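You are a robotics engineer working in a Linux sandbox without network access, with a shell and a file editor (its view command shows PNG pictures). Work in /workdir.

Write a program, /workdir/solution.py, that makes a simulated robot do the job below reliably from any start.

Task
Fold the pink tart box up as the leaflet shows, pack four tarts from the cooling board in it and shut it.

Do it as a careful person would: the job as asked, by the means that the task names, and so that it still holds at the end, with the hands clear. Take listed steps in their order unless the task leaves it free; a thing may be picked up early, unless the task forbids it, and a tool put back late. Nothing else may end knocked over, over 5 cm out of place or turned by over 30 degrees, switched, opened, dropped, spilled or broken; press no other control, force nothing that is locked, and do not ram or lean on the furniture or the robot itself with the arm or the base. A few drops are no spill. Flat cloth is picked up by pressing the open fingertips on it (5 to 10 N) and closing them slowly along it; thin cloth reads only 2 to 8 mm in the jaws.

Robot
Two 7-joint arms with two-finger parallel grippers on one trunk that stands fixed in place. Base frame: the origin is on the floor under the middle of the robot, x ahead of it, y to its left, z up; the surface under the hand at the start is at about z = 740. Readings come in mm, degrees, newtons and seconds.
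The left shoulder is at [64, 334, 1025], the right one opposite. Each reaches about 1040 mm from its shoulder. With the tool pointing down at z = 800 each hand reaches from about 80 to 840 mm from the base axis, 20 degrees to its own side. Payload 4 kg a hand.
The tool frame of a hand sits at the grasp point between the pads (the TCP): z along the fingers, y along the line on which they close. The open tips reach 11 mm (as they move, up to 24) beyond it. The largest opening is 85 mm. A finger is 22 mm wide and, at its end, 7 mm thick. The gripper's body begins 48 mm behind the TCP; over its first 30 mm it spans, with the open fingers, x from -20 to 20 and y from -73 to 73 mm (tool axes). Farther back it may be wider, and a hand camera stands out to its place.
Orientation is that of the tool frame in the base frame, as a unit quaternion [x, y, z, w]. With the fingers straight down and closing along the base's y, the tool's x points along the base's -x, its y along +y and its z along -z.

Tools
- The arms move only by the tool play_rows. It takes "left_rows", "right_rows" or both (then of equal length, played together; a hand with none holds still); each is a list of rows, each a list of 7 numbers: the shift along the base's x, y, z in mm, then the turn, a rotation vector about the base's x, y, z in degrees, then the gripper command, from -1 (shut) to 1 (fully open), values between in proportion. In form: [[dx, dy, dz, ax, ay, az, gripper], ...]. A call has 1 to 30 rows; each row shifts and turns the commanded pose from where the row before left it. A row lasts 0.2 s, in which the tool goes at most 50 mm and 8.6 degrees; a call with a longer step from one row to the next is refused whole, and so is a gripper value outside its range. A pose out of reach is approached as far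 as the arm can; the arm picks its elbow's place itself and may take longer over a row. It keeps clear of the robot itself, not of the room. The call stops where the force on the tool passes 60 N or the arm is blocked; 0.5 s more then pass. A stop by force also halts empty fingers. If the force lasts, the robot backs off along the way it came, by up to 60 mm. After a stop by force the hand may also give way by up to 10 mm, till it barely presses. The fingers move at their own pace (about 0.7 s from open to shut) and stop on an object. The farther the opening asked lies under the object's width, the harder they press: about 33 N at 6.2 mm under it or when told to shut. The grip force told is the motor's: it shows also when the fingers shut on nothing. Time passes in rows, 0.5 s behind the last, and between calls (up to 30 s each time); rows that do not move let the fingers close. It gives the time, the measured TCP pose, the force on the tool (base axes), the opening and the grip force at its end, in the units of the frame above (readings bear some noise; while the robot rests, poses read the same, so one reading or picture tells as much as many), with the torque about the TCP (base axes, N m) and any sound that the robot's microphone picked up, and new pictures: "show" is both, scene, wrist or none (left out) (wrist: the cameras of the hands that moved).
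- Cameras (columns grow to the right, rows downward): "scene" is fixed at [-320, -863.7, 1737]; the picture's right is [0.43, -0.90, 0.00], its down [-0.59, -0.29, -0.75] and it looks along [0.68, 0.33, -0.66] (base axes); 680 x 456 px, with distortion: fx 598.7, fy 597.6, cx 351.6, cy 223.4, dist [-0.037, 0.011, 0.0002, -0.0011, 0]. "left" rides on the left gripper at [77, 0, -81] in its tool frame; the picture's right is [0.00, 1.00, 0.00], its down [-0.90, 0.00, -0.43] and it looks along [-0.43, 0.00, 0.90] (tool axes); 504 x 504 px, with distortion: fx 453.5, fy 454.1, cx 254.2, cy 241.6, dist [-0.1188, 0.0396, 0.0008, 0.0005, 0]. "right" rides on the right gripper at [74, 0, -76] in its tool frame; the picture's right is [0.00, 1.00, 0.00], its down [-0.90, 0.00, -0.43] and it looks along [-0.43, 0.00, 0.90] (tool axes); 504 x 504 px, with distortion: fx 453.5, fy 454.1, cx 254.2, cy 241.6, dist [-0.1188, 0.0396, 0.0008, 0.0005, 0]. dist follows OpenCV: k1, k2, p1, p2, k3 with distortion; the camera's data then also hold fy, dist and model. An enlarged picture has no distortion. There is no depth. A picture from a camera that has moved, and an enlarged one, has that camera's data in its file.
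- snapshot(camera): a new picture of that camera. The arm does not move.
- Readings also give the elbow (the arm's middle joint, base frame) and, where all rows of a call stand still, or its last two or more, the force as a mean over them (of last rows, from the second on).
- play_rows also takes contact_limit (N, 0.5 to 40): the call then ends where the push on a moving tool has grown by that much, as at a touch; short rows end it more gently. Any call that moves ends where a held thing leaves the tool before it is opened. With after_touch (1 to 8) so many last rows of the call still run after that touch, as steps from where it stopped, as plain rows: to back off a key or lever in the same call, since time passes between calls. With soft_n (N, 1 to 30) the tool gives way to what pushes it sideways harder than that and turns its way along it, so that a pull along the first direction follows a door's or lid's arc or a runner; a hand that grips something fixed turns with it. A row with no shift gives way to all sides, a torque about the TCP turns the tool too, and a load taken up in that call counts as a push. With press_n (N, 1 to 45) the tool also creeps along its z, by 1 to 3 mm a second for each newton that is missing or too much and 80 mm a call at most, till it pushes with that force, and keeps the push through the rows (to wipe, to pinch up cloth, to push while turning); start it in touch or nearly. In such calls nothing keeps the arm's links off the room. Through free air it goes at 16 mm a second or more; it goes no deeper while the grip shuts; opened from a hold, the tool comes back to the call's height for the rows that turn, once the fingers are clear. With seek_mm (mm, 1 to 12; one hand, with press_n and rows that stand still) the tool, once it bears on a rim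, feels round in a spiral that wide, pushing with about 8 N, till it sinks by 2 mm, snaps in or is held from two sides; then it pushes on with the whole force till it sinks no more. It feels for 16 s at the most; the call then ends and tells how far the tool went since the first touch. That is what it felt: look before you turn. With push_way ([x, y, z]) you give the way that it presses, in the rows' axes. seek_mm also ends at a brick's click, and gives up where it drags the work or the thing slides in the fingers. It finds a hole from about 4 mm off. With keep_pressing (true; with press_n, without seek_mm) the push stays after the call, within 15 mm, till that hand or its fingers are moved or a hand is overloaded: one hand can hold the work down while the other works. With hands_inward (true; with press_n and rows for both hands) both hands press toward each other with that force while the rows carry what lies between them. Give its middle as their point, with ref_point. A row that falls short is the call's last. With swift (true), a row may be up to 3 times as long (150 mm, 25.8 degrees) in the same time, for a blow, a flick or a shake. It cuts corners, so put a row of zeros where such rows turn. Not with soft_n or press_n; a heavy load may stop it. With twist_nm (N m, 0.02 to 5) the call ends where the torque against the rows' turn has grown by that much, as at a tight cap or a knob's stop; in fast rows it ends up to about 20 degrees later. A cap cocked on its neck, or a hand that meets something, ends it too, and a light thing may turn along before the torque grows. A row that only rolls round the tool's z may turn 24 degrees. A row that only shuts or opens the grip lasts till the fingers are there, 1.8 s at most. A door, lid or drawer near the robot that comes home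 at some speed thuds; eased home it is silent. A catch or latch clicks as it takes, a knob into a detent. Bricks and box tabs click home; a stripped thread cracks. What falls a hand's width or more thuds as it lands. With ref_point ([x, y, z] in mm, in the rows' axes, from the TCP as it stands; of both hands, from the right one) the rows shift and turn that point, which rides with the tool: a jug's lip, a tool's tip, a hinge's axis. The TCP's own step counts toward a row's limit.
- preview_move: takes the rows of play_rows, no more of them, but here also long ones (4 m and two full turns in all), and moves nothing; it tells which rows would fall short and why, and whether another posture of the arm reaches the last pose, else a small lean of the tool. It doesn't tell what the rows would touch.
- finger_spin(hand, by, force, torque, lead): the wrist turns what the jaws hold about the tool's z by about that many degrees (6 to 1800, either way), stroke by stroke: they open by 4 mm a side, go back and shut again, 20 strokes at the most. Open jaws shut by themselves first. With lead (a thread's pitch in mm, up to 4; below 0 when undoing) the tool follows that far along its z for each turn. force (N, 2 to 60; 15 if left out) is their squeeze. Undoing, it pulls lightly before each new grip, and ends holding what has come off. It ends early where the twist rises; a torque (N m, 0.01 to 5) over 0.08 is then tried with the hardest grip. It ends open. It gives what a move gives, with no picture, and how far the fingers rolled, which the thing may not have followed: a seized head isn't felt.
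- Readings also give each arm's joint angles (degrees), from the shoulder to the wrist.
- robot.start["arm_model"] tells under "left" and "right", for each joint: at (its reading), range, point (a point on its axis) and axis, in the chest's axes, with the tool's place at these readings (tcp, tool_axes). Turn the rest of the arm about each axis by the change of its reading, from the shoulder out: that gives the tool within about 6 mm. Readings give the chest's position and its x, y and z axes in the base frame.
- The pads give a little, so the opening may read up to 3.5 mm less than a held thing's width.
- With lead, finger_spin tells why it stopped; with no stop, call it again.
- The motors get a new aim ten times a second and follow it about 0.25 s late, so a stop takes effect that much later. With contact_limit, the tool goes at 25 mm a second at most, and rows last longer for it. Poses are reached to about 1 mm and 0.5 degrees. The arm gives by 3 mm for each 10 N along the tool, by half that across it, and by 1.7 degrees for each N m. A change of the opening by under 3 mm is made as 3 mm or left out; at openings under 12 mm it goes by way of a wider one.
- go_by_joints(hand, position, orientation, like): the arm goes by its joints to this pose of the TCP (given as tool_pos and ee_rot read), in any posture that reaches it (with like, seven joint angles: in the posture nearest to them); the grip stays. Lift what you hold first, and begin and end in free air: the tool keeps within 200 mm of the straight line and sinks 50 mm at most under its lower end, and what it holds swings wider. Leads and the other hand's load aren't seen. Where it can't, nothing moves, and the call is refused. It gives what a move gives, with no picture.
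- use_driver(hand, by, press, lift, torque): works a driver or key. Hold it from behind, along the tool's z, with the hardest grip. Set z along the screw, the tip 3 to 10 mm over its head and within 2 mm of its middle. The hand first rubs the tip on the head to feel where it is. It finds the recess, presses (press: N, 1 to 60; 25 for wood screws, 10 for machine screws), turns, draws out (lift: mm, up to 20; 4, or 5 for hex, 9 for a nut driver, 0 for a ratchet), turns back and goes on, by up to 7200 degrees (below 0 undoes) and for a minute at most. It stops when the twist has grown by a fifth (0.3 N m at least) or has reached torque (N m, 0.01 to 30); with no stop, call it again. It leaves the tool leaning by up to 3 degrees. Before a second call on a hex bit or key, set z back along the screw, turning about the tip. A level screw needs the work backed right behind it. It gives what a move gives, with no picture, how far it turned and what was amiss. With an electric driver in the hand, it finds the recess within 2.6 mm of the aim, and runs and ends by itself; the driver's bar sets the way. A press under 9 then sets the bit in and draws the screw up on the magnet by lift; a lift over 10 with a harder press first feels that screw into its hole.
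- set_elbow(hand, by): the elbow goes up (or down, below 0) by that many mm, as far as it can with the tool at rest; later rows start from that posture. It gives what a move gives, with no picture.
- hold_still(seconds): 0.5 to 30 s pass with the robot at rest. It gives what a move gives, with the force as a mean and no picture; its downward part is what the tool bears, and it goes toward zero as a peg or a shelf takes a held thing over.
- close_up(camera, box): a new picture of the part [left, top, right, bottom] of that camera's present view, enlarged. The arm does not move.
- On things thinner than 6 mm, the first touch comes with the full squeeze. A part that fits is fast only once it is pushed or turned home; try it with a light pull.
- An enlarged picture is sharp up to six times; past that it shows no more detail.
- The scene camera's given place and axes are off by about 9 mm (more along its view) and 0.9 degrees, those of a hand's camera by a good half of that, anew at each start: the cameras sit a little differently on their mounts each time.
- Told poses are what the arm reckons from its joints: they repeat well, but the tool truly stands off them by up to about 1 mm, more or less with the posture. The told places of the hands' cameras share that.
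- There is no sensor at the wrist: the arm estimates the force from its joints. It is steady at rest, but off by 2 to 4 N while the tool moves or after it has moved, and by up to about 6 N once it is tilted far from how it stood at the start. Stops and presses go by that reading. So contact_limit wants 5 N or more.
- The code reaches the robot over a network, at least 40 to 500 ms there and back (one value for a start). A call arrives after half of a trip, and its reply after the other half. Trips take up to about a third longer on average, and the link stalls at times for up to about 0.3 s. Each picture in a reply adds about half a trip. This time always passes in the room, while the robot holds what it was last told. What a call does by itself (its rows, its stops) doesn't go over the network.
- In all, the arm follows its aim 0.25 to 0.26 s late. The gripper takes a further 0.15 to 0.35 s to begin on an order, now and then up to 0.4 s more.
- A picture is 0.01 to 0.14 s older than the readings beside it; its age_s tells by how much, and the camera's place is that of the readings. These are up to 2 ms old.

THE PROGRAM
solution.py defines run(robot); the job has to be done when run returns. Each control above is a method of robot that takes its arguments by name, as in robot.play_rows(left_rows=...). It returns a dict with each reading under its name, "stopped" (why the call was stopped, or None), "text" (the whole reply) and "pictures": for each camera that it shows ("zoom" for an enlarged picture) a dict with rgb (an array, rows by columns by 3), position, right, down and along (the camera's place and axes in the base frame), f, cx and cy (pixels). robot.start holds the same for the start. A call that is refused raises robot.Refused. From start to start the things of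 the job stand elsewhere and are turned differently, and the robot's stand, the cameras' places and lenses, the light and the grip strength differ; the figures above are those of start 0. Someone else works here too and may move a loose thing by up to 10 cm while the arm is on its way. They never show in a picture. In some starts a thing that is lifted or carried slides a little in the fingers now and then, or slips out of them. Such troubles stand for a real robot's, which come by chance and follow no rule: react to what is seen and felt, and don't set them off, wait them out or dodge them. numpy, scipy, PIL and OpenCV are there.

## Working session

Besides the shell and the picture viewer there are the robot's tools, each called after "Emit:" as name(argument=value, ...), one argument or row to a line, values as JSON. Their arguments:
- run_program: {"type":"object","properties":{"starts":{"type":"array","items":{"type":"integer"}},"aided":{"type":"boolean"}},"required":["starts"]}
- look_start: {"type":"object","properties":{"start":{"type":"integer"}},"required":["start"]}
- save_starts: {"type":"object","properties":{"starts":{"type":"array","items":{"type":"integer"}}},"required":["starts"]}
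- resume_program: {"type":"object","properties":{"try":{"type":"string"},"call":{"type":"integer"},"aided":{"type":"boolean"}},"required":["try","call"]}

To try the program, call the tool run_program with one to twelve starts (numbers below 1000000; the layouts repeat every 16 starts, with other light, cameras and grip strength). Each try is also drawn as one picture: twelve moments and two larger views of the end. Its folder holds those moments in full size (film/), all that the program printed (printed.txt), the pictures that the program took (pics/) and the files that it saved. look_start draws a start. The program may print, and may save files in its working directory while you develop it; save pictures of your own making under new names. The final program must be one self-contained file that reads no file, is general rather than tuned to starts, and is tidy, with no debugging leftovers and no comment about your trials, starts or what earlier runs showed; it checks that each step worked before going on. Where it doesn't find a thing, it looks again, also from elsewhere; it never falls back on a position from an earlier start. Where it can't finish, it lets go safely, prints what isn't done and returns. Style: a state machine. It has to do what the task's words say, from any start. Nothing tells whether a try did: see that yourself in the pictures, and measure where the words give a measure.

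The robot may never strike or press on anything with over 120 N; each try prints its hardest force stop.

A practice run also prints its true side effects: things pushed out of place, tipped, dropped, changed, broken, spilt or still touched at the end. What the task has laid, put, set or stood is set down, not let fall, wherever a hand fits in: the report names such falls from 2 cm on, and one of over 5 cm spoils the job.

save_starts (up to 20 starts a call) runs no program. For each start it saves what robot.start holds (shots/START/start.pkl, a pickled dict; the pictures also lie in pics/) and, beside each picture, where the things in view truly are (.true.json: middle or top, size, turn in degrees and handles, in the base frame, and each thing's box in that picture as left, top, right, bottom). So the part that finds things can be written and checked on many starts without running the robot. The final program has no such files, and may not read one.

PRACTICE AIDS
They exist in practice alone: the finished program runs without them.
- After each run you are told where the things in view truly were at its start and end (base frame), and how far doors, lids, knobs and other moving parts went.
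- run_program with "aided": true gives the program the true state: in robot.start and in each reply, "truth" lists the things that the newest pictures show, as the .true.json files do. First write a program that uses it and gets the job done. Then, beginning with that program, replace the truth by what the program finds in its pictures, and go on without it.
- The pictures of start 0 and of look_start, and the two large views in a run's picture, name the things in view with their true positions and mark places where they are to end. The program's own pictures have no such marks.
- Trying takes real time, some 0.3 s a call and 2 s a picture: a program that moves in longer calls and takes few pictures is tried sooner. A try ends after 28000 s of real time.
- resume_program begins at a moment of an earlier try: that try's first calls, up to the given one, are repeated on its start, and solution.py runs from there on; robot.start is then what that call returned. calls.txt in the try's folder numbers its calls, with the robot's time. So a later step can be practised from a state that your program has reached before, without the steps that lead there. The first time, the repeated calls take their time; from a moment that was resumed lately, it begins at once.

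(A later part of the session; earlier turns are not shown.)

```bash
cd /workdir && ls && wc -l src/*.py
```

```text
__pycache__
core.py
dev.py
devrun.py
dv.py
ed.py
lg.py
lib.py
lib_proto.py
pics
runs
sheet.py
shots
solution.py
src
stages.py
stages_proto.py
start0
t1.py
t2.py
t3.py
t4.py
t5.py
tab.py
v
  138 src/a_base.py
  362 src/b_sight.py
  238 src/c_arm.py
  130 src/d_push.py
  746 src/e_job.py
 1614 total
```

```bash
cd /workdir && cat src/a_base.py src/c_arm.py
```

```text
"""Fold the pink tart box, pack four tarts in it and shut it.

The flat blank is pushed until its right side overhangs the table's edge. One hand then holds it
down while the other folds each panel past its place, since card springs back. A hinged model of
the blank, fitted to the hand cameras' pictures, gives its place and every fold angle, and each
state of the job checks its result with that model.

Box frame: origin on the table under the middle of the base, y toward the lid, x toward the robot,
z up. Lengths are in mm, angles in degrees and forces in N.
"""
import itertools
import re
from collections import Counter, namedtuple

import cv2
import numpy as np
from scipy.spatial.transform import Rotation


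class Failure(Exception):
    """A step did not work; the state machine decides whether to try it again."""


class Astray(Failure):
    """The box has to be pushed back to its place before the step is tried again."""


# --------------------------------------------------------------------------------- geometry

def vec(*values):
    return np.array(values, float)


UP = vec(0, 0, 1)


def unit(v):
    return np.asarray(v, float) / np.linalg.norm(v)


def cos_sin(degrees):
    return np.cos(np.radians(degrees)), np.sin(np.radians(degrees))


def heading(degrees):
    return vec(*cos_sin(degrees), 0)


def bearing(v):
    return np.degrees(np.arctan2(v[1], v[0]))


def wrap(degrees):
    return (degrees + 180) % 360 - 180


def turn(rotation_vector):
    return Rotation.from_rotvec(np.array(rotation_vector, float), degrees=True).as_matrix()


def turn_vector(matrix):
    return Rotation.from_matrix(matrix).as_rotvec(degrees=True)


class Frame:
    """A level frame, given by its origin and the heading of its x axis in the base frame."""

    def __init__(self, origin=(0, 0, 0), yaw=0):
        self.origin, self.yaw, self.axes = vec(*origin), yaw, turn(UP * yaw)

    def to_base(self, points):
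        return np.asarray(points, float) @ self.axes.T + self.origin

    def from_base(self, points):
        return (np.asarray(points, float) - self.origin) @ self.axes


BASE = Frame()


# --------------------------------------------------------------------------------- the blank

CARD = 3.0
Panel = namedtuple('Panel', 'parent hinge out length outline')


def both_halves(half):
    return half + [(-x, y) for x, y in reversed(half)]


def lay_out_panels():
    """Each panel's parent, hinge point, direction away from the hinge, length and outline."""
    def panel(parent, x, y, out, outline):
        hinge, out, outline = vec(x, y, CARD / 2), vec(*out, 0), np.array(outline, float)
        return Panel(parent, hinge, out, ((outline - hinge[:2]) @ out[:2]).max(), outline)

    def strip(parent, y, half):
        return panel(parent, 0, y, (0, np.sign(y)), both_halves(half))

    panels = {
        'base': panel(None, 0, 0, (0, 1), both_halves([(76.4, -81.5), (76.4, 81.5)])),
        'front wall': strip('base', -81.5, [(76.6, -81.5), (77.8, -88), (77.8, -124.6)]),
        'wall top': strip('front wall', -124.6, [(73.8, -124.6), (73.8, -130.8)]),
        'inner wall': strip('wall top', -130.8, [
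            (73.8, -130.8), (71.3, -172.5), (59, -172.5), (57.5, -175.6), (26.5, -175.6),
            (25, -172.5)]),
        'back wall': strip('base', 81.5, [(76.4, 81.5), (76.4, 124.7)]),
        'lid': strip('back wall', 124.7, [(72, 124.7), (72, 277.7)]),
        'flap': strip('lid', 277.7, [(67.5, 277.7), (55.8, 312.6)]),
    }
    for side, sign in (('left', -1), ('right', 1)):
        def sided(parent, x, y, out, outline):
            return panel(parent, sign * x, y, (sign * out[0], out[1]),
                         [(sign * u, v) for u, v in outline])
        wall = side + ' side'
        panels[wall] = sided('base', 76.4, 0, (1, 0), [
            (76.4, -78.2), (120, -78.2), (120, 78.2), (76.4, 78.2)])
        panels[side + ' back ear'] = sided(wall, 99, 78.2, (0, 1), [
            (79.5, 78.2), (118, 78.2), (118, 108.5), (108, 128.9), (79.5, 128.9)])
        panels[side + ' front ear'] = sided(wall, 99, -78.2, (0, -1), [
            (79.5, -78.2), (118, -78.2), (118, -115), (108, -134.5), (79.5, -134.5)])
        panels[side + ' wing'] = sided('lid', 72, 205, (1, 0), [
            (72, 130.5), (80, 132.5), (89, 139.5), (98, 151), (107.3, 170), (107.3, 257.7),
            (72, 271.2)])
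    return panels


PANELS = lay_out_panels()
HINGES = [name for name in PANELS if name != 'base']


def carried_by(hinges):
    """The panels that move when these hinges turn."""
    moved = []
    for name, panel in PANELS.items():
        if name in hinges or panel.parent in moved:
            moved.append(name)
    return moved


# --------------------------------------------------------------------------------- the hands

TIP = 24.4
WRIST = 309.0
NEAREST, FARTHEST = 290.0, 690.0
WIDE = 85.0
Pose = namedtuple('Pose', 'position axes opening', defaults=(None, None, None))
PAUSE = Pose()

TIP_CORNERS = np.array([(x, y, TIP) for x in (-11, 11) for y in (-8, 8)])
FINGER_SKIN = np.array(
    [(x, side * np.interp(back, (0, 37, 51, 88), (8, 13, 30, 62)), TIP - back)
     for back in np.arange(0, 60, 0.5) for x in (-11, 11) for side in (-1, 1)]
    + [(x, y, TIP) for x in np.linspace(-11, 11, 23) for y in (-8, 8)]
    + [(x, y, TIP) for x in (-11, 11) for y in np.linspace(-8, 8, 17)])


def tip_length(opening):
    """How far the fingertips reach beyond the TCP at this opening."""
    return np.sqrt(57.5 ** 2 - (opening / 2 - 5.7) ** 2) - 32.8


def tool(tilt=0.0, toward=0.0, camera=None):
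    """Tool axes pointing down, the wrist leaning by tilt toward a heading. The camera is on the
    upper side unless its heading is given."""
    c, s = cos_sin(tilt)
    z = -(heading(toward) * s + UP * c)
    x = heading(toward + 180 if camera is None else camera)
    x = unit(x - z * (x @ z))
    return np.stack([x, np.cross(z, x), z], 1)


def lowest_point(axes):
    """From the TCP to the middle of the lowest part of the shut fingertips."""
    corners = TIP_CORNERS @ axes.T
    weights = np.exp(5 * (corners[:, 2].min() - corners[:, 2]))
    return weights @ corners / weights.sum()


def jaws(upper, lower, x, lean):
    """The pose that sets the two fingertips' corners at these (y, z) places of the plane at x,
    with the wrist leaning toward +x."""
    upper, lower = vec(x, *upper), vec(x, *lower)
    opening = np.linalg.norm(upper - lower)
    ahead = np.cross(upper - lower, (1, 0, 0)) / opening
    c, s = cos_sin(lean)
    z, camera = ahead * c - vec(s, 0, 0), -ahead * s - vec(c, 0, 0)
    axes = np.stack([camera, np.cross(z, camera), z], 1)
    return Pose((upper + lower) / 2 - axes @ vec(-11, 0, tip_length(opening)), axes, opening)


class Crease:
    """A panel that turns about a hinge point from the direction out toward the direction inward.
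    No part of it lies beyond length, above top or past right."""

    def __init__(self, hinge, out, inward, length, top=np.inf, right=np.inf):
        self.hinge, self.out, self.inward = vec(*hinge), vec(*out), vec(*inward)
        self.length, self.limits = length, vec(right, np.inf, top)

    def directions(self, angle):
        c, s = cos_sin(angle)
        return c * self.out + s * self.inward, c * self.inward - s * self.out

    def touch(self, axes, angle, radius):
        """The pose in which the shut fingers lie against the outer face at this fold angle."""
        along, normal = self.directions(angle)
        axis = np.cross(along, normal)
        corners = TIP_CORNERS @ axes.T
        weights = np.exp(corners @ normal / 2)
        position = (along * (radius - weights @ corners @ along / weights.sum())
                    - axis * (axes[:, 2] @ axis) * TIP)
        skin = position + FINGER_SKIN @ axes.T
        skin = skin[(skin @ along <= self.length) & (skin + self.hinge <= self.limits).all(1)]
        return Pose(self.hinge + position - normal * ((skin @ normal).max() + CARD / 2), axes)

    def angle_at(self, pose):
        """The fold angle to which the shut fingers push the panel in this pose."""
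        skin = pose.position + FINGER_SKIN @ pose.axes.T - self.hinge
        u, v = skin @ self.out, skin @ self.inward
        radii = np.maximum(np.hypot(u, v), CARD)
        angles = np.degrees(np.arctan2(v, u) + np.arcsin(CARD / 2 / radii))
        return angles[radii <= self.length].max(initial=0)


def shifted(pose, *shift):
    return pose._replace(position=pose.position + shift)


def backed(pose, distance):
    return pose._replace(position=pose.position - pose.axes[:, 2] * distance)


class Arm:
    """One arm. Its poses are given in a level frame of the caller's choice."""

    def __init__(self, robot, readings, side):
        self.robot, self.readings, self.side = robot, readings, side
        model, chest = readings['arm_model'][side], np.array(readings['chest axes'], float)
        self.shoulder = readings['chest position'] + vec(*model['point'][1]) @ chest
        self.roll_sense = np.sign(vec(*model['axis'][6]) @ model['tool_axes'][2])
        self.opening = min(self.read('width'), WIDE)
        self.holding, self.clicks = None, 0
        self.settle()

    def read(self, name):
        return self.readings[f'{self.side}_{name}']

    def pose(self, frame=BASE):
        """The measured pose."""
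        axes = Rotation.from_quat(self.read('ee_rot')).as_matrix()
        return Pose(frame.from_base(self.read('tool_pos')), frame.axes.T @ axes, self.read('width'))

    def force(self, frame):
        return vec(*self.read('force')) @ frame.axes

    def settle(self):
        """Count further rows from the measured pose; right only in free air or after a stop."""
        self.position, self.axes, _ = self.pose()

    def note(self, reply):
        self.readings.update(reply)
        self.clicks += ''.join(re.findall('heard:.*', reply['text'])).count('click')
        return reply

    def wait(self, seconds):
        self.note(self.robot.hold_still(seconds=seconds))

    def strain(self, frame, poses, farthest=FARTHEST):
        """By how much the wrist would be too near to the shoulder or too far from it."""
        wrists = frame.to_base([backed(pose, WRIST).position for pose in poses])
        spans = np.linalg.norm(wrists - self.shoulder, axis=1)
        return max(NEAREST - spans.min(), spans.max() - farthest, 0)

    def homeward(self, frame, point):
        """The heading from a point toward the shoulder."""
        return bearing(frame.from_base(self.shoulder) - point)

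    def stance(self, frame, points, tilts, headings, camera=None):
        """Tool axes with which the fingertips reach all these points. The tilts and the headings
        of the lean are each given as (wanted, least, most)."""
        def cost(lean):
            axes = tool(*lean, camera)
            poses = [backed(Pose(vec(*point), axes), TIP) for point in points]
            return (abs(lean[0] - tilts[0]) + 0.4 * abs(lean[1] - headings[0])
                    + 3 * self.strain(frame, poses))

        leans = itertools.product(np.arange(tilts[1], tilts[2] + 1, 2),
                                  np.arange(headings[1], headings[2] + 1, 5))
        return tool(*min([(tilts[0], headings[0]), *leans], key=cost), camera)

    def move(self, frame, way, step=45.0, swing=8.0, **options):
        """Go through these poses in straight rows. Returns whether a touch ended the move."""
        self.holding = None
        goals, (position, axes, opening) = [], (self.position, self.axes, self.opening)
        for pose in way:
            shift = np.zeros(3) if pose.position is None else frame.to_base(pose.position) - position
            spin = np.zeros(3) if pose.axes is None else turn_vector(frame.axes @ pose.axes @ axes.T)
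            opening = opening if pose.opening is None else pose.opening
            count = int(max(np.linalg.norm(shift) / step, np.linalg.norm(spin) / swing) - 1e-6) + 1
            goals += [Pose(position + shift * k / count, turn(spin * k / count) @ axes, opening)
                      for k in range(1, count + 1)]
            position, axes, _ = goals[-1]
        rows = []
        for goal in goals[:30]:
            rows.append([*map(float, goal.position - self.position),
                         *map(float, turn_vector(goal.axes @ self.axes.T)),
                         float(np.clip(goal.opening / 42.6 - 1, -1, 1))])
            self.position, self.axes, self.opening = goal
        reply = self.note(self.robot.play_rows(**{self.side + '_rows': rows}, **options))
        stop, done = reply['stopped'] or '', len(rows)
        short = any('out of reach' in key for key in reply)
        if stop or short:
            self.settle()
        if 'left the tool' in stop:
            done = int(re.search(r'row (\d+)', stop).group(1))
        elif 'as much as was asked' in stop:
            return True
        elif stop or short:
            raise Failure(f'the {self.side} arm stopped: {stop or "out of reach"}')
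        return bool(goals[done:]) and self.move(BASE, goals[done:], step, swing, **options)

    def roll_of(self, pose):
        """The tool's roll from where its camera faces away from the shoulder."""
        out = backed(pose, WRIST).position - self.shoulder
        across = np.cross(UP, out) @ pose.axes
        return np.degrees(np.arctan2(-across[0], -across[1]))

    def travel(self, frame, goal):
        """Go through free air, rolling the way that keeps the last joint in its range."""
        end = Pose(frame.to_base(goal.position), frame.axes @ goal.axes)
        for attempt in range(3):
            self.settle()
            start = Pose(self.position, self.axes)
            normal = np.cross(start.axes[:, 2], end.axes[:, 2])
            sine = np.linalg.norm(normal) + 1e-12
            tilt = normal / sine * np.degrees(np.arctan2(sine, start.axes[:, 2] @ end.axes[:, 2]))
            twist = turn_vector((turn(tilt) @ start.axes).T @ end.axes)[2]
            joint = self.roll_sense * self.read('joint angles')[6]
            needed = self.roll_of(end) - joint - wrap(self.roll_of(start) - joint)
            twist = needed + wrap(twist - needed)
            shift = end.position - start.position
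            count = int(max(np.hypot(twist, np.linalg.norm(tilt)) / 7.9, np.linalg.norm(shift) / 44)) + 1
            way = []
            for share in np.arange(1, count + 1) / count:
                pose = Pose(start.position + shift * share,
                            turn(tilt * share) @ start.axes @ turn(UP * twist * share), goal.opening)
                out = backed(pose, WRIST).position - self.shoulder
                lack = max(265 - np.linalg.norm(out), 0) * (share < 1)
                way.append(shifted(pose, *(unit(out * (1, 1, 0)) * lack)))
            try:
                self.move(BASE, way + [PAUSE])
                return self.settle()
            except Failure as failure:
                if attempt == 2 or 'out of reach' not in str(failure):
                    raise

    def rise(self, frame, height):
        """Lift the tool straight up to this height, if it is lower."""
        self.settle()
        here = self.pose(frame)
        if here.position[2] < height - 1:
            lift = height - here.position[2]
            self.move(frame, [shifted(Pose(here.position), 0, 0, dz) for dz in (min(8, lift), lift)])
            self.settle()

    def outline(self, whole):
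        """Corners of boxes that enclose the fingers, or the whole hand, in the base frame."""
        position, axes, opening = self.pose()
        half, tip = opening / 2, tip_length(opening) + 2
        boxes = [((-13, 13), (sign * (half - 2), sign * (half + 15)), (tip - 45, tip))
                 for sign in (-1, 1)]
        boxes += [((-20, 20), (sign * half, sign * 75), (-50, tip - 38)) for sign in (-1, 1)]
        if whole:
            boxes += [((-22, 22), (-75, 75), (-90, -35)), ((-60, 42), (-42, 42), (-170, -70)),
                      ((40, 92), (-20, 20), (-110, -62)), ((-50, 80), (-50, 50), (-230, -140))]
        return [np.array(list(itertools.product(*box)), float) @ axes.T + position for box in boxes]
```

```bash
cd /workdir && cat src/d_push.py devrun.py lg.py ed.py dv.py
```

```text
# --------------------------------------------------------------------------------- pushing

OVERHANG_EDGE = 40.0
Push = namedtuple('Push', 'start direction length axes result')


class Pusher:
    """Plans fingertip pushes that bring the box to where its right side overhangs the table.

    Places are (x, y, yaw in radians) of the box's friction centre in the table's frame. The
    fingertip is taken to stick to the card, and the table's friction to resist turning as if it
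    acted at the radius of gyration.
    """

    CENTRE, GYRATION = 55j, 135.0
    RUN_UP, STEP, STEPS = 12.0, 3.0, 40

    def __init__(self, sight, table, arm):
        self.table, self.arm = table, arm
        middle = table.frame.from_base(sight.box.to_base((0, self.CENTRE.imag, 0)))
        self.place = complex(*middle[:2]), np.radians(wrap(sight.box.yaw - table.frame.yaw))
        points = sight.card.edge_points(Card.placements(sight.state), np.arange(len(sight.card.owner)))[0]
        hull = cv2.convexHull(sight.box.from_base(points)[:, :2].astype(np.float32))[:, 0]
        hull = hull[:, 0] + 1j * hull[:, 1] - self.CENTRE
        run = np.r_[0, np.cumsum(np.abs(np.roll(hull, -1) - hull))]
        self.rim = np.interp(np.arange(0, run[-1], 30), run, np.r_[hull, hull[0]])
        self.handles = self.list_handles(sight.state)
        shifts = np.arange(-150, 151, 5)
        room = self.room((self.place[0].imag + shifts)[:, None] * 1j - OVERHANG_EDGE + self.rim).min(1)
        self.goal = self.place[0].imag + shifts[(np.minimum(room, 25) - 0.1 * np.abs(shifts)).argmax()]

    @staticmethod
    def list_handles(state):
        """Where the box can be pushed as it is folded now: point, inward direction and height."""
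        handles = []
        for side, sign in (('left', -1), ('right', 1)):
            if state[side + ' side'] < 20:
                handles += [(sign * 119 + 1j * y, -sign, 0) for y in (-100, -55, -15, 20, 55, 95)]
            else:
                x = 78 + 44 * max(cos_sin(state[side + ' side'])[0], 0)
                handles += [(sign * x + 1j * y, -sign, 44) for y in (-60, -20, 20, 60)]
            if state['back wall'] < 10:
                flat = state[side + ' wing'] < 20
                handles += [(sign * (107 if flat else 74) + 1j * y, -sign, 0 if flat else 35)
                            for y in (185, 242)]
        if state['front wall'] < 10:
            handles += [(x - 175j, 1j, 0) for x in (-42, 42)] + [(-172.5j, 1j, 0)]
        elif state['inner wall'] > 70:
            handles += [(x - 83j, 1j, 44) for x in (-50, 0, 50)]
        if state['back wall'] < 10 and state['flap'] < 20:
            handles += [(x + 313j, -1j, 0) for x in (-35, 35)]
        return handles

    def room(self, points):
        return self.table.room_at(np.stack([points.real, points.imag, 0 * points.real], -1))

    def miss(self, middle, yaw):
        astray = np.maximum(np.abs(middle.imag - self.goal) - 8, 0)
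        return np.sqrt((middle.real + OVERHANG_EDGE) ** 2 + (160 * yaw) ** 2 + (0.7 * astray) ** 2)

    def outcomes(self, middle, yaw, points, normals, directions, step):
        """Places after each step of each push from each place, and which of them are safe."""
        spin = np.exp(1j * yaw)[:, None]
        way, first = directions * spin, middle[:, None] + self.rim * spin
        landing = middle[:, None] + points * spin - way * (self.RUN_UP + 11)
        safe = self.room(landing) > np.where(points.imag > 80, 70, 17)
        least_room = np.minimum(self.room(first).min(1) - 1.5, 5)[:, None]
        deepest = np.minimum(first.real.min(1), -190)[:, None] - 12
        middle, yaw, start = middle[:, None], yaw[:, None], yaw[:, None]
        track = []
        for _ in range(int(self.STEP * self.STEPS / step)):
            lever = points * np.exp(1j * yaw)
            inertia, moment = self.GYRATION ** 2 + np.abs(lever) ** 2, lever.conj() * way
            slide = (self.GYRATION ** 2 * way + moment.real * lever) / inertia
            middle, yaw = middle + slide * step, yaw + moment.imag / inertia * step
            rim = middle[..., None] + self.rim * np.exp(1j * yaw)[..., None]
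            safe = (safe & (np.abs(np.angle(slide / normals / np.exp(1j * yaw))) < np.radians(40))
                    & (np.abs(yaw - start) < np.radians(25)) & (rim.real.min(-1) > deepest)
                    & ((middle.real < -25) | (slide.real < 0)) & (self.room(rim).min(-1) > least_room))
            track.append((middle, yaw, safe))
        return (np.stack(part, -1) for part in zip(*track))

    def tool_for(self, point, direction):
        """Axes with which the arm can make this push, or None. Behind the box the tool leans
        forward, to keep the camera off what stands there."""
        ends = [vec(spot.real, spot.imag, 0) for spot in (point - 25 * direction, point + 40 * direction)]
        ahead = np.degrees(np.angle(direction))
        trailing = abs(wrap(ahead - self.arm.homeward(self.table.frame, ends[0]))) < 90
        for tilt in (0, 15, 25, 35)[int(direction.real > 0.5):3 + int(trailing)]:
            axes = tool(tilt, ahead, ahead + 180 * trailing)
            poses = [Pose(end - lowest_point(axes) + UP * z, axes) for end in ends for z in (0, 60)]
            if self.arm.strain(self.table.frame, poses) == 0:
                return axes
        return None

    def plan(self):
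        """The first of the two pushes that together come nearest to the goal."""
        middle, yaw = self.place
        spin, options = np.exp(1j * yaw), []
        for (point, normal, height), slant in itertools.product(self.handles, (-25, 0, 25)):
            point, direction = point - self.CENTRE, normal * np.exp(1j * np.radians(slant))
            axes = self.tool_for(middle + point * spin, direction * spin)
            if axes is not None:
                options.append((point, normal, direction, height, axes, abs(slant)))
        if not options:
            raise Failure('the box is out of reach')
        *pushes, heights, tools, slants = (np.array(part) for part in zip(*options))
        middles, yaws, safe = (part[0] for part in self.outcomes(
            np.array([middle]), np.array([yaw]), *pushes, self.STEP))
        misses = np.where(safe, self.miss(middles, yaws), np.inf)
        costs = misses.copy()
        which, when = np.nonzero(safe & (np.arange(self.STEPS) % 4 == 3))
        if len(which):
            *places, fine = self.outcomes(middles[which, when], yaws[which, when], *pushes, 2 * self.STEP)
            later = np.where(fine, self.miss(*places), np.inf).min((1, 2))
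            costs[which, when] = np.minimum(costs[which, when], later + 4 + 0.12 * misses[which, when])
        costs += 0.03 * slants[:, None]
        best, steps = np.unravel_index(costs.argmin(), costs.shape)
        if not safe[best, steps]:
            raise Failure('no push is free')
        point, _, direction, height, axes, _ = options[best]
        slant = np.angle(direction / options[best][1])
        front = 11 * (axes[2, 2] < -0.999) + max(height, 2) * np.hypot(*axes[:2, 2]) / -axes[2, 2]
        start = middle + (point - direction * (self.RUN_UP + front + 8 * abs(np.tan(slant)))) * spin
        origin = middles[best, steps] - self.CENTRE * np.exp(1j * yaws[best, steps])
        return Push(vec(start.real, start.imag, 0), heading(np.degrees(np.angle(direction * spin))),
                    self.RUN_UP + (steps + 1) * self.STEP, axes,
                    (vec(origin.real, origin.imag, 0), np.degrees(yaws[best, steps])))
import sys,pickle,time,traceback,json
sys.path.insert(0,'/workdir')
import dv
from core import *
import core
TN={'flap':'lid flap','left wing':'left lid wing','right wing':'right lid wing'}
SH={'front wall':'FW','wall top':'WT','inner wall':'IW','back wall':'BW','lid':'LID','flap':'FL','left side':'LS','right side':'RS','left back ear':'LBE','right back ear':'RBE','left front ear':'LFE','right front ear':'RFE','left wing':'LW','right wing':'RW'}
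class Done(BaseException): pass
class Proxy:
    def __init__(s,robot,n=0,start=None):
        s.r=robot;s.n=n;s.Refused=robot.Refused;s.start={**(start or {}),**robot.start};s.truth={};s.tarts=[];s.job=None
        s.f=open('log.txt','a');s.take(robot.start);s.clock=s.start['clock']
    def take(s,r):
        for t in r.get('truth') or []: s.truth[t['name']]=t
        ts=[t for t in r.get('truth') or [] if t['name']=='tart']
        if ts: s.tarts=ts
    def log(s,*a):
        print(*a,file=s.f,flush=True)
    def tbox(s):
        t=s.truth.get('pink tart box')
        return t and Frame((*t['centre'][:2],740),t['yaw'])
    def tang(s,n): return s.truth.get('pink tart box '+TN.get(n,n),{}).get('now')
    def angles(s):
        return ' '.join(f'{SH[n]}{s.tang(n):.0f}' for n in HINGES if s.tang(n) is not None and abs(s.tang(n))>1.5)
    def __getattr__(s,name):
        def call(**k):
            fr=sys._getframe(1);names=[]
            while fr and len(names)<3:
                if fr.f_code.co_filename.endswith('core.py') and fr.f_code.co_name not in('move','note','step','run','picture'): names.append(f'{fr.f_code.co_name}:{fr.f_lineno}')
                fr=fr.f_back
            t0=time.time()
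            try: r=getattr(s.r,name)(**k)
            except s.Refused as e:
                s.log('REFUSED',name,names,e);raise
            s.n+=1;s.take(r);s.clock=r.get('clock',s.clock)
            line=f'{s.n} t{s.clock:.0f} {"<".join(names)}'
            if name=='snapshot': line+=' snap '+k['camera']
            B=s.job.box
            for h in('left','right'):
                if h+'_rows' in k or (name=='hold_still' and np.linalg.norm(r[h+'_force'])>5):
                    p=vec(*r[h+'_tool_pos']);R=Rotation.from_quat(r[h+'_ee_rot']).as_matrix()
                    line+=f' {h[0].upper()}{len(k.get(h+"_rows",[]))} tip{np.round(B.from_base(p+R[:,2]*tip_length(min(r[h+"_width"],85))),1).tolist()} F{np.round(vec(*r[h+"_force"])@B.axes,1).tolist()} w{r[h+"_width"]} j7={r[h+"_joint angles"][6]:.0f}'
            T=s.tbox()
            if T: line+=f' | box{np.round(B.from_base(T.origin)[:2],1).tolist()} {wrap(T.yaw-B.yaw):.1f} {s.angles()}'
            if r.get('stopped'): line+=' STOP '+r['stopped'][:80]
            line+=''.join(' !'+l[:100] for l in r.get('text','').splitlines() if 'heard' in l or 'out of reach' in l)
            s.log(line)
            return r
        return call
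class Dev(Job):
    stop_at=None;quiet=False
    def errs(s):
        p=s.robot;T=p.tbox()
        if not T: return ' '.join(f'{SH[n]}{s.state[n]:.0f}' for n in HINGES if abs(s.state[n])>1.5)
        return f'err{np.round(s.box.from_base(T.origin),1).tolist()} {wrap(T.yaw-s.box.yaw):.1f} '+' '.join(f'{SH[n]}{s.state[n]:.0f}/{p.tang(n) if p.tang(n) is None else round(p.tang(n))}' for n in HINGES if abs(s.state[n]-(p.tang(n) or 0))>2.5)
    def picture(s,camera):
        v=super().picture(camera)
        p=s.robot
        pickle.dump(dict(camera=camera,picture=v.picture,hidden=[c for a in (s.left,s.right) for c in a.outline(whole=a.side!=camera)],state=dict(s.state),truth=dict(p.truth),tarts=p.tarts),open(f'view_{p.n:04d}.pkl','wb'))
        return v
    def __init__(s,robot):
        super().__init__(robot);inner=s.sight.track
        def track(view,*scans):
            pickle.dump((dict(s.state),scans),open(f'scan_{robot.n:04d}.pkl','wb'))
            t=time.process_time();ok=inner(view,*scans)
            s.robot.log('   track',ok,f'{s.sight.share:.2f} {time.process_time()-t:.1f}s',s.errs(),'| est',' '.join(f'{SH[n]}{s.state[n]:.0f}' for r in scans for n in r))
            return ok
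        s.sight.track=track
    def dump(s,state):
        d={k:v for k,v in s.__dict__.items() if k not in('robot','left','right','readings','sight','carrier')}
        d['arms']={a.side:{k:v for k,v in a.__dict__.items() if k not in('robot','readings')} for a in(s.left,s.right)}
        d['carrier']=s.carrier and s.carrier.side;d['readings']={k:v for k,v in s.readings.items() if k!='pictures'};d['next']=state;d['truth']=s.robot.truth
        pickle.dump(d,open(f'state_{s.robot.n:04d}.pkl','wb'))
    def load(s,d):
        d=dict(d)
        for side,a in d.pop('arms').items(): getattr(s,side).__dict__.update(a)
        s.state.update(d.pop('state'));c=d.pop('carrier');s.carrier=c and getattr(s,c);d.pop('readings');s.robot.truth={**d.pop('truth'),**s.robot.truth}
        n=d.pop('next');s.__dict__.update({k:v for k,v in d.items() if k not in('stop_at','quiet')});return n
    def step(s,state):
        s.dump(state)
        edge='' if s.table is None else f'edge {s.edge_at(-130):.0f},{s.edge_at(130):.0f}'
        line=f'== c{s.robot.n} t{s.robot.clock:.0f} {state} {s.errs()} {edge} | {s.robot.angles()}'
        s.robot.log(line)
        if not s.quiet: print(line[3:])
        if state==s.stop_at: raise Done
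        try: return super().step(state)
        except Failure as e:
            s.robot.log('FAILURE',state,e)
            if s.quiet: print(f'c{s.robot.n}',end=' ')
            raise
def go(robot,resume=None,stop_at=None,state=None,quiet=False,patch=None):
    if resume:
        import glob
        d=pickle.load(open(glob.glob(f'/workdir/runs/{resume[0]}*/state_{resume[1]:04d}.pkl')[0],'rb'))
        p=Proxy(robot,resume[1],d['readings']);j=Dev(p);first=j.load(d)
    else:
        p=Proxy(robot);j=Dev(p);first='find_box'
    p.job=j;j.stop_at=stop_at;j.quiet=quiet
    if patch: patch(j)
    t=time.time()
    try: j.run(state or first)
    except Done: pass
    except Exception: print(traceback.format_exc()[-900:])
    print(f'end c{p.n} t{p.clock:.0f} real {time.time()-t:.0f}s',j.errs(),'|',p.angles())
import sys,glob,re
run=sys.argv[1];a=int(sys.argv[2]) if len(sys.argv)>2 else 0;b=int(sys.argv[3]) if len(sys.argv)>3 else 9999
full=len(sys.argv)>4
last={};n=0
for l in open(glob.glob(f'/workdir/runs/{run}*/log.txt')[0]):
    l=l.rstrip().replace(', ',',')
    m=re.match(r'(?:== c)?(\d+) ',l)
    if m: n=int(m.group(1))
    if '| ' in l and 'track' not in l:
        h,t=l.split('| ',1) if l.count('| ') else (l,'')
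        toks=t.split(' ');out=[]
        for k in toks:
            m2=re.fullmatch(r'([A-Z]{2,3})(-?\d+)',k)
            if m2:
                if last.get(m2.group(1))!=m2.group(2): out.append(k)
                last[m2.group(1)]=m2.group(2)
            else: out.append(k)
        l=h+'|'+' '.join(out)
    l=re.sub(r'^(\d+) t\d+ ([^ <]+)(<[^ <]+)?(<[^ ]+)?',lambda m:m.group(1)+' '+m.group(2)+(m.group(3) or '').split(':')[0],l)
    l=re.sub(r' j7=-?\d+','',l) if not full else l
    if a<=n<=b and (full or not('snap' in l or ('travel' in l and 'STOP' not in l and '!' not in l))): print(l[:190])
class Ed:
    def __init__(s,f): s.f='/workdir/src/'+f; s.s=open(s.f).read()
    def __enter__(s): return s
    def __exit__(s,t,*a):
        if t is None: open(s.f,'w').write(s.s)
    def rep(s,a,b):
        assert a in s.s,a
        s.s=s.s.replace(a,b)
    def between(s,a,b,new):
        i=s.s.index(a);j=s.s.index(b,i+1) if b else len(s.s)
        s.s=s.s[:i]+new+s.s[j:]
import glob,pickle,sys,json
src=''.join(open(f).read() for f in sorted(glob.glob('/workdir/src/[a-z]_*.py')))
open('/workdir/core.py','w').write(src)
from core import *
np.set_printoptions(precision=2,suppress=True,linewidth=180)
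def overlay(sight,view,scale=2):
    view.mount(sight.state)
    im=cv2.resize(np.asarray(view.picture['rgb'])[...,::-1],None,fx=scale,fy=scale,interpolation=cv2.INTER_CUBIC).copy()
    im[cv2.resize(view.clear,None,fx=scale,fy=scale)<0.5]//=2
    c,px,n=sight.card.contours(Card.placements(sight.state),view,np.arange(len(sight.card.owner)))
    for p in px: cv2.circle(im,tuple(np.round(((p+0.5)*scale-0.5)*8).astype(int)),10,(0,255,0),-1,cv2.LINE_AA,3)
    return im
def tile(ims,n,f='/workdir/v/s.png'):
    h=max(i.shape[0] for i in ims);w=max(i.shape[1] for i in ims)
    out=np.zeros((h*((len(ims)+n-1)//n),w*n,3),np.uint8)
    for k,i in enumerate(ims): out[k//n*h:k//n*h+i.shape[0],k%n*w:k%n*w+i.shape[1]]=i
    cv2.imwrite(f,out)
TN={'flap':'lid flap','left wing':'left lid wing','right wing':'right lid wing'}
def load(run,n):
    d=pickle.load(open(glob.glob(f'/workdir/runs/{run}*/view_{n:04d}.pkl')[0],'rb'))
    s=Sight(740);s.state.update(d['state']);v=View(d['camera'],d['picture'],d['hidden']);v.mount(s.state)
    t={n:d['truth'].get('pink tart box '+TN.get(n,n),{}).get('now',s.state[n]) for n in HINGES}
    b=d['truth'].get('pink tart box')
    if b: t.update(x=b['centre'][0],y=b['centre'][1],yaw=b['yaw'])
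    return s,v,t,d
```

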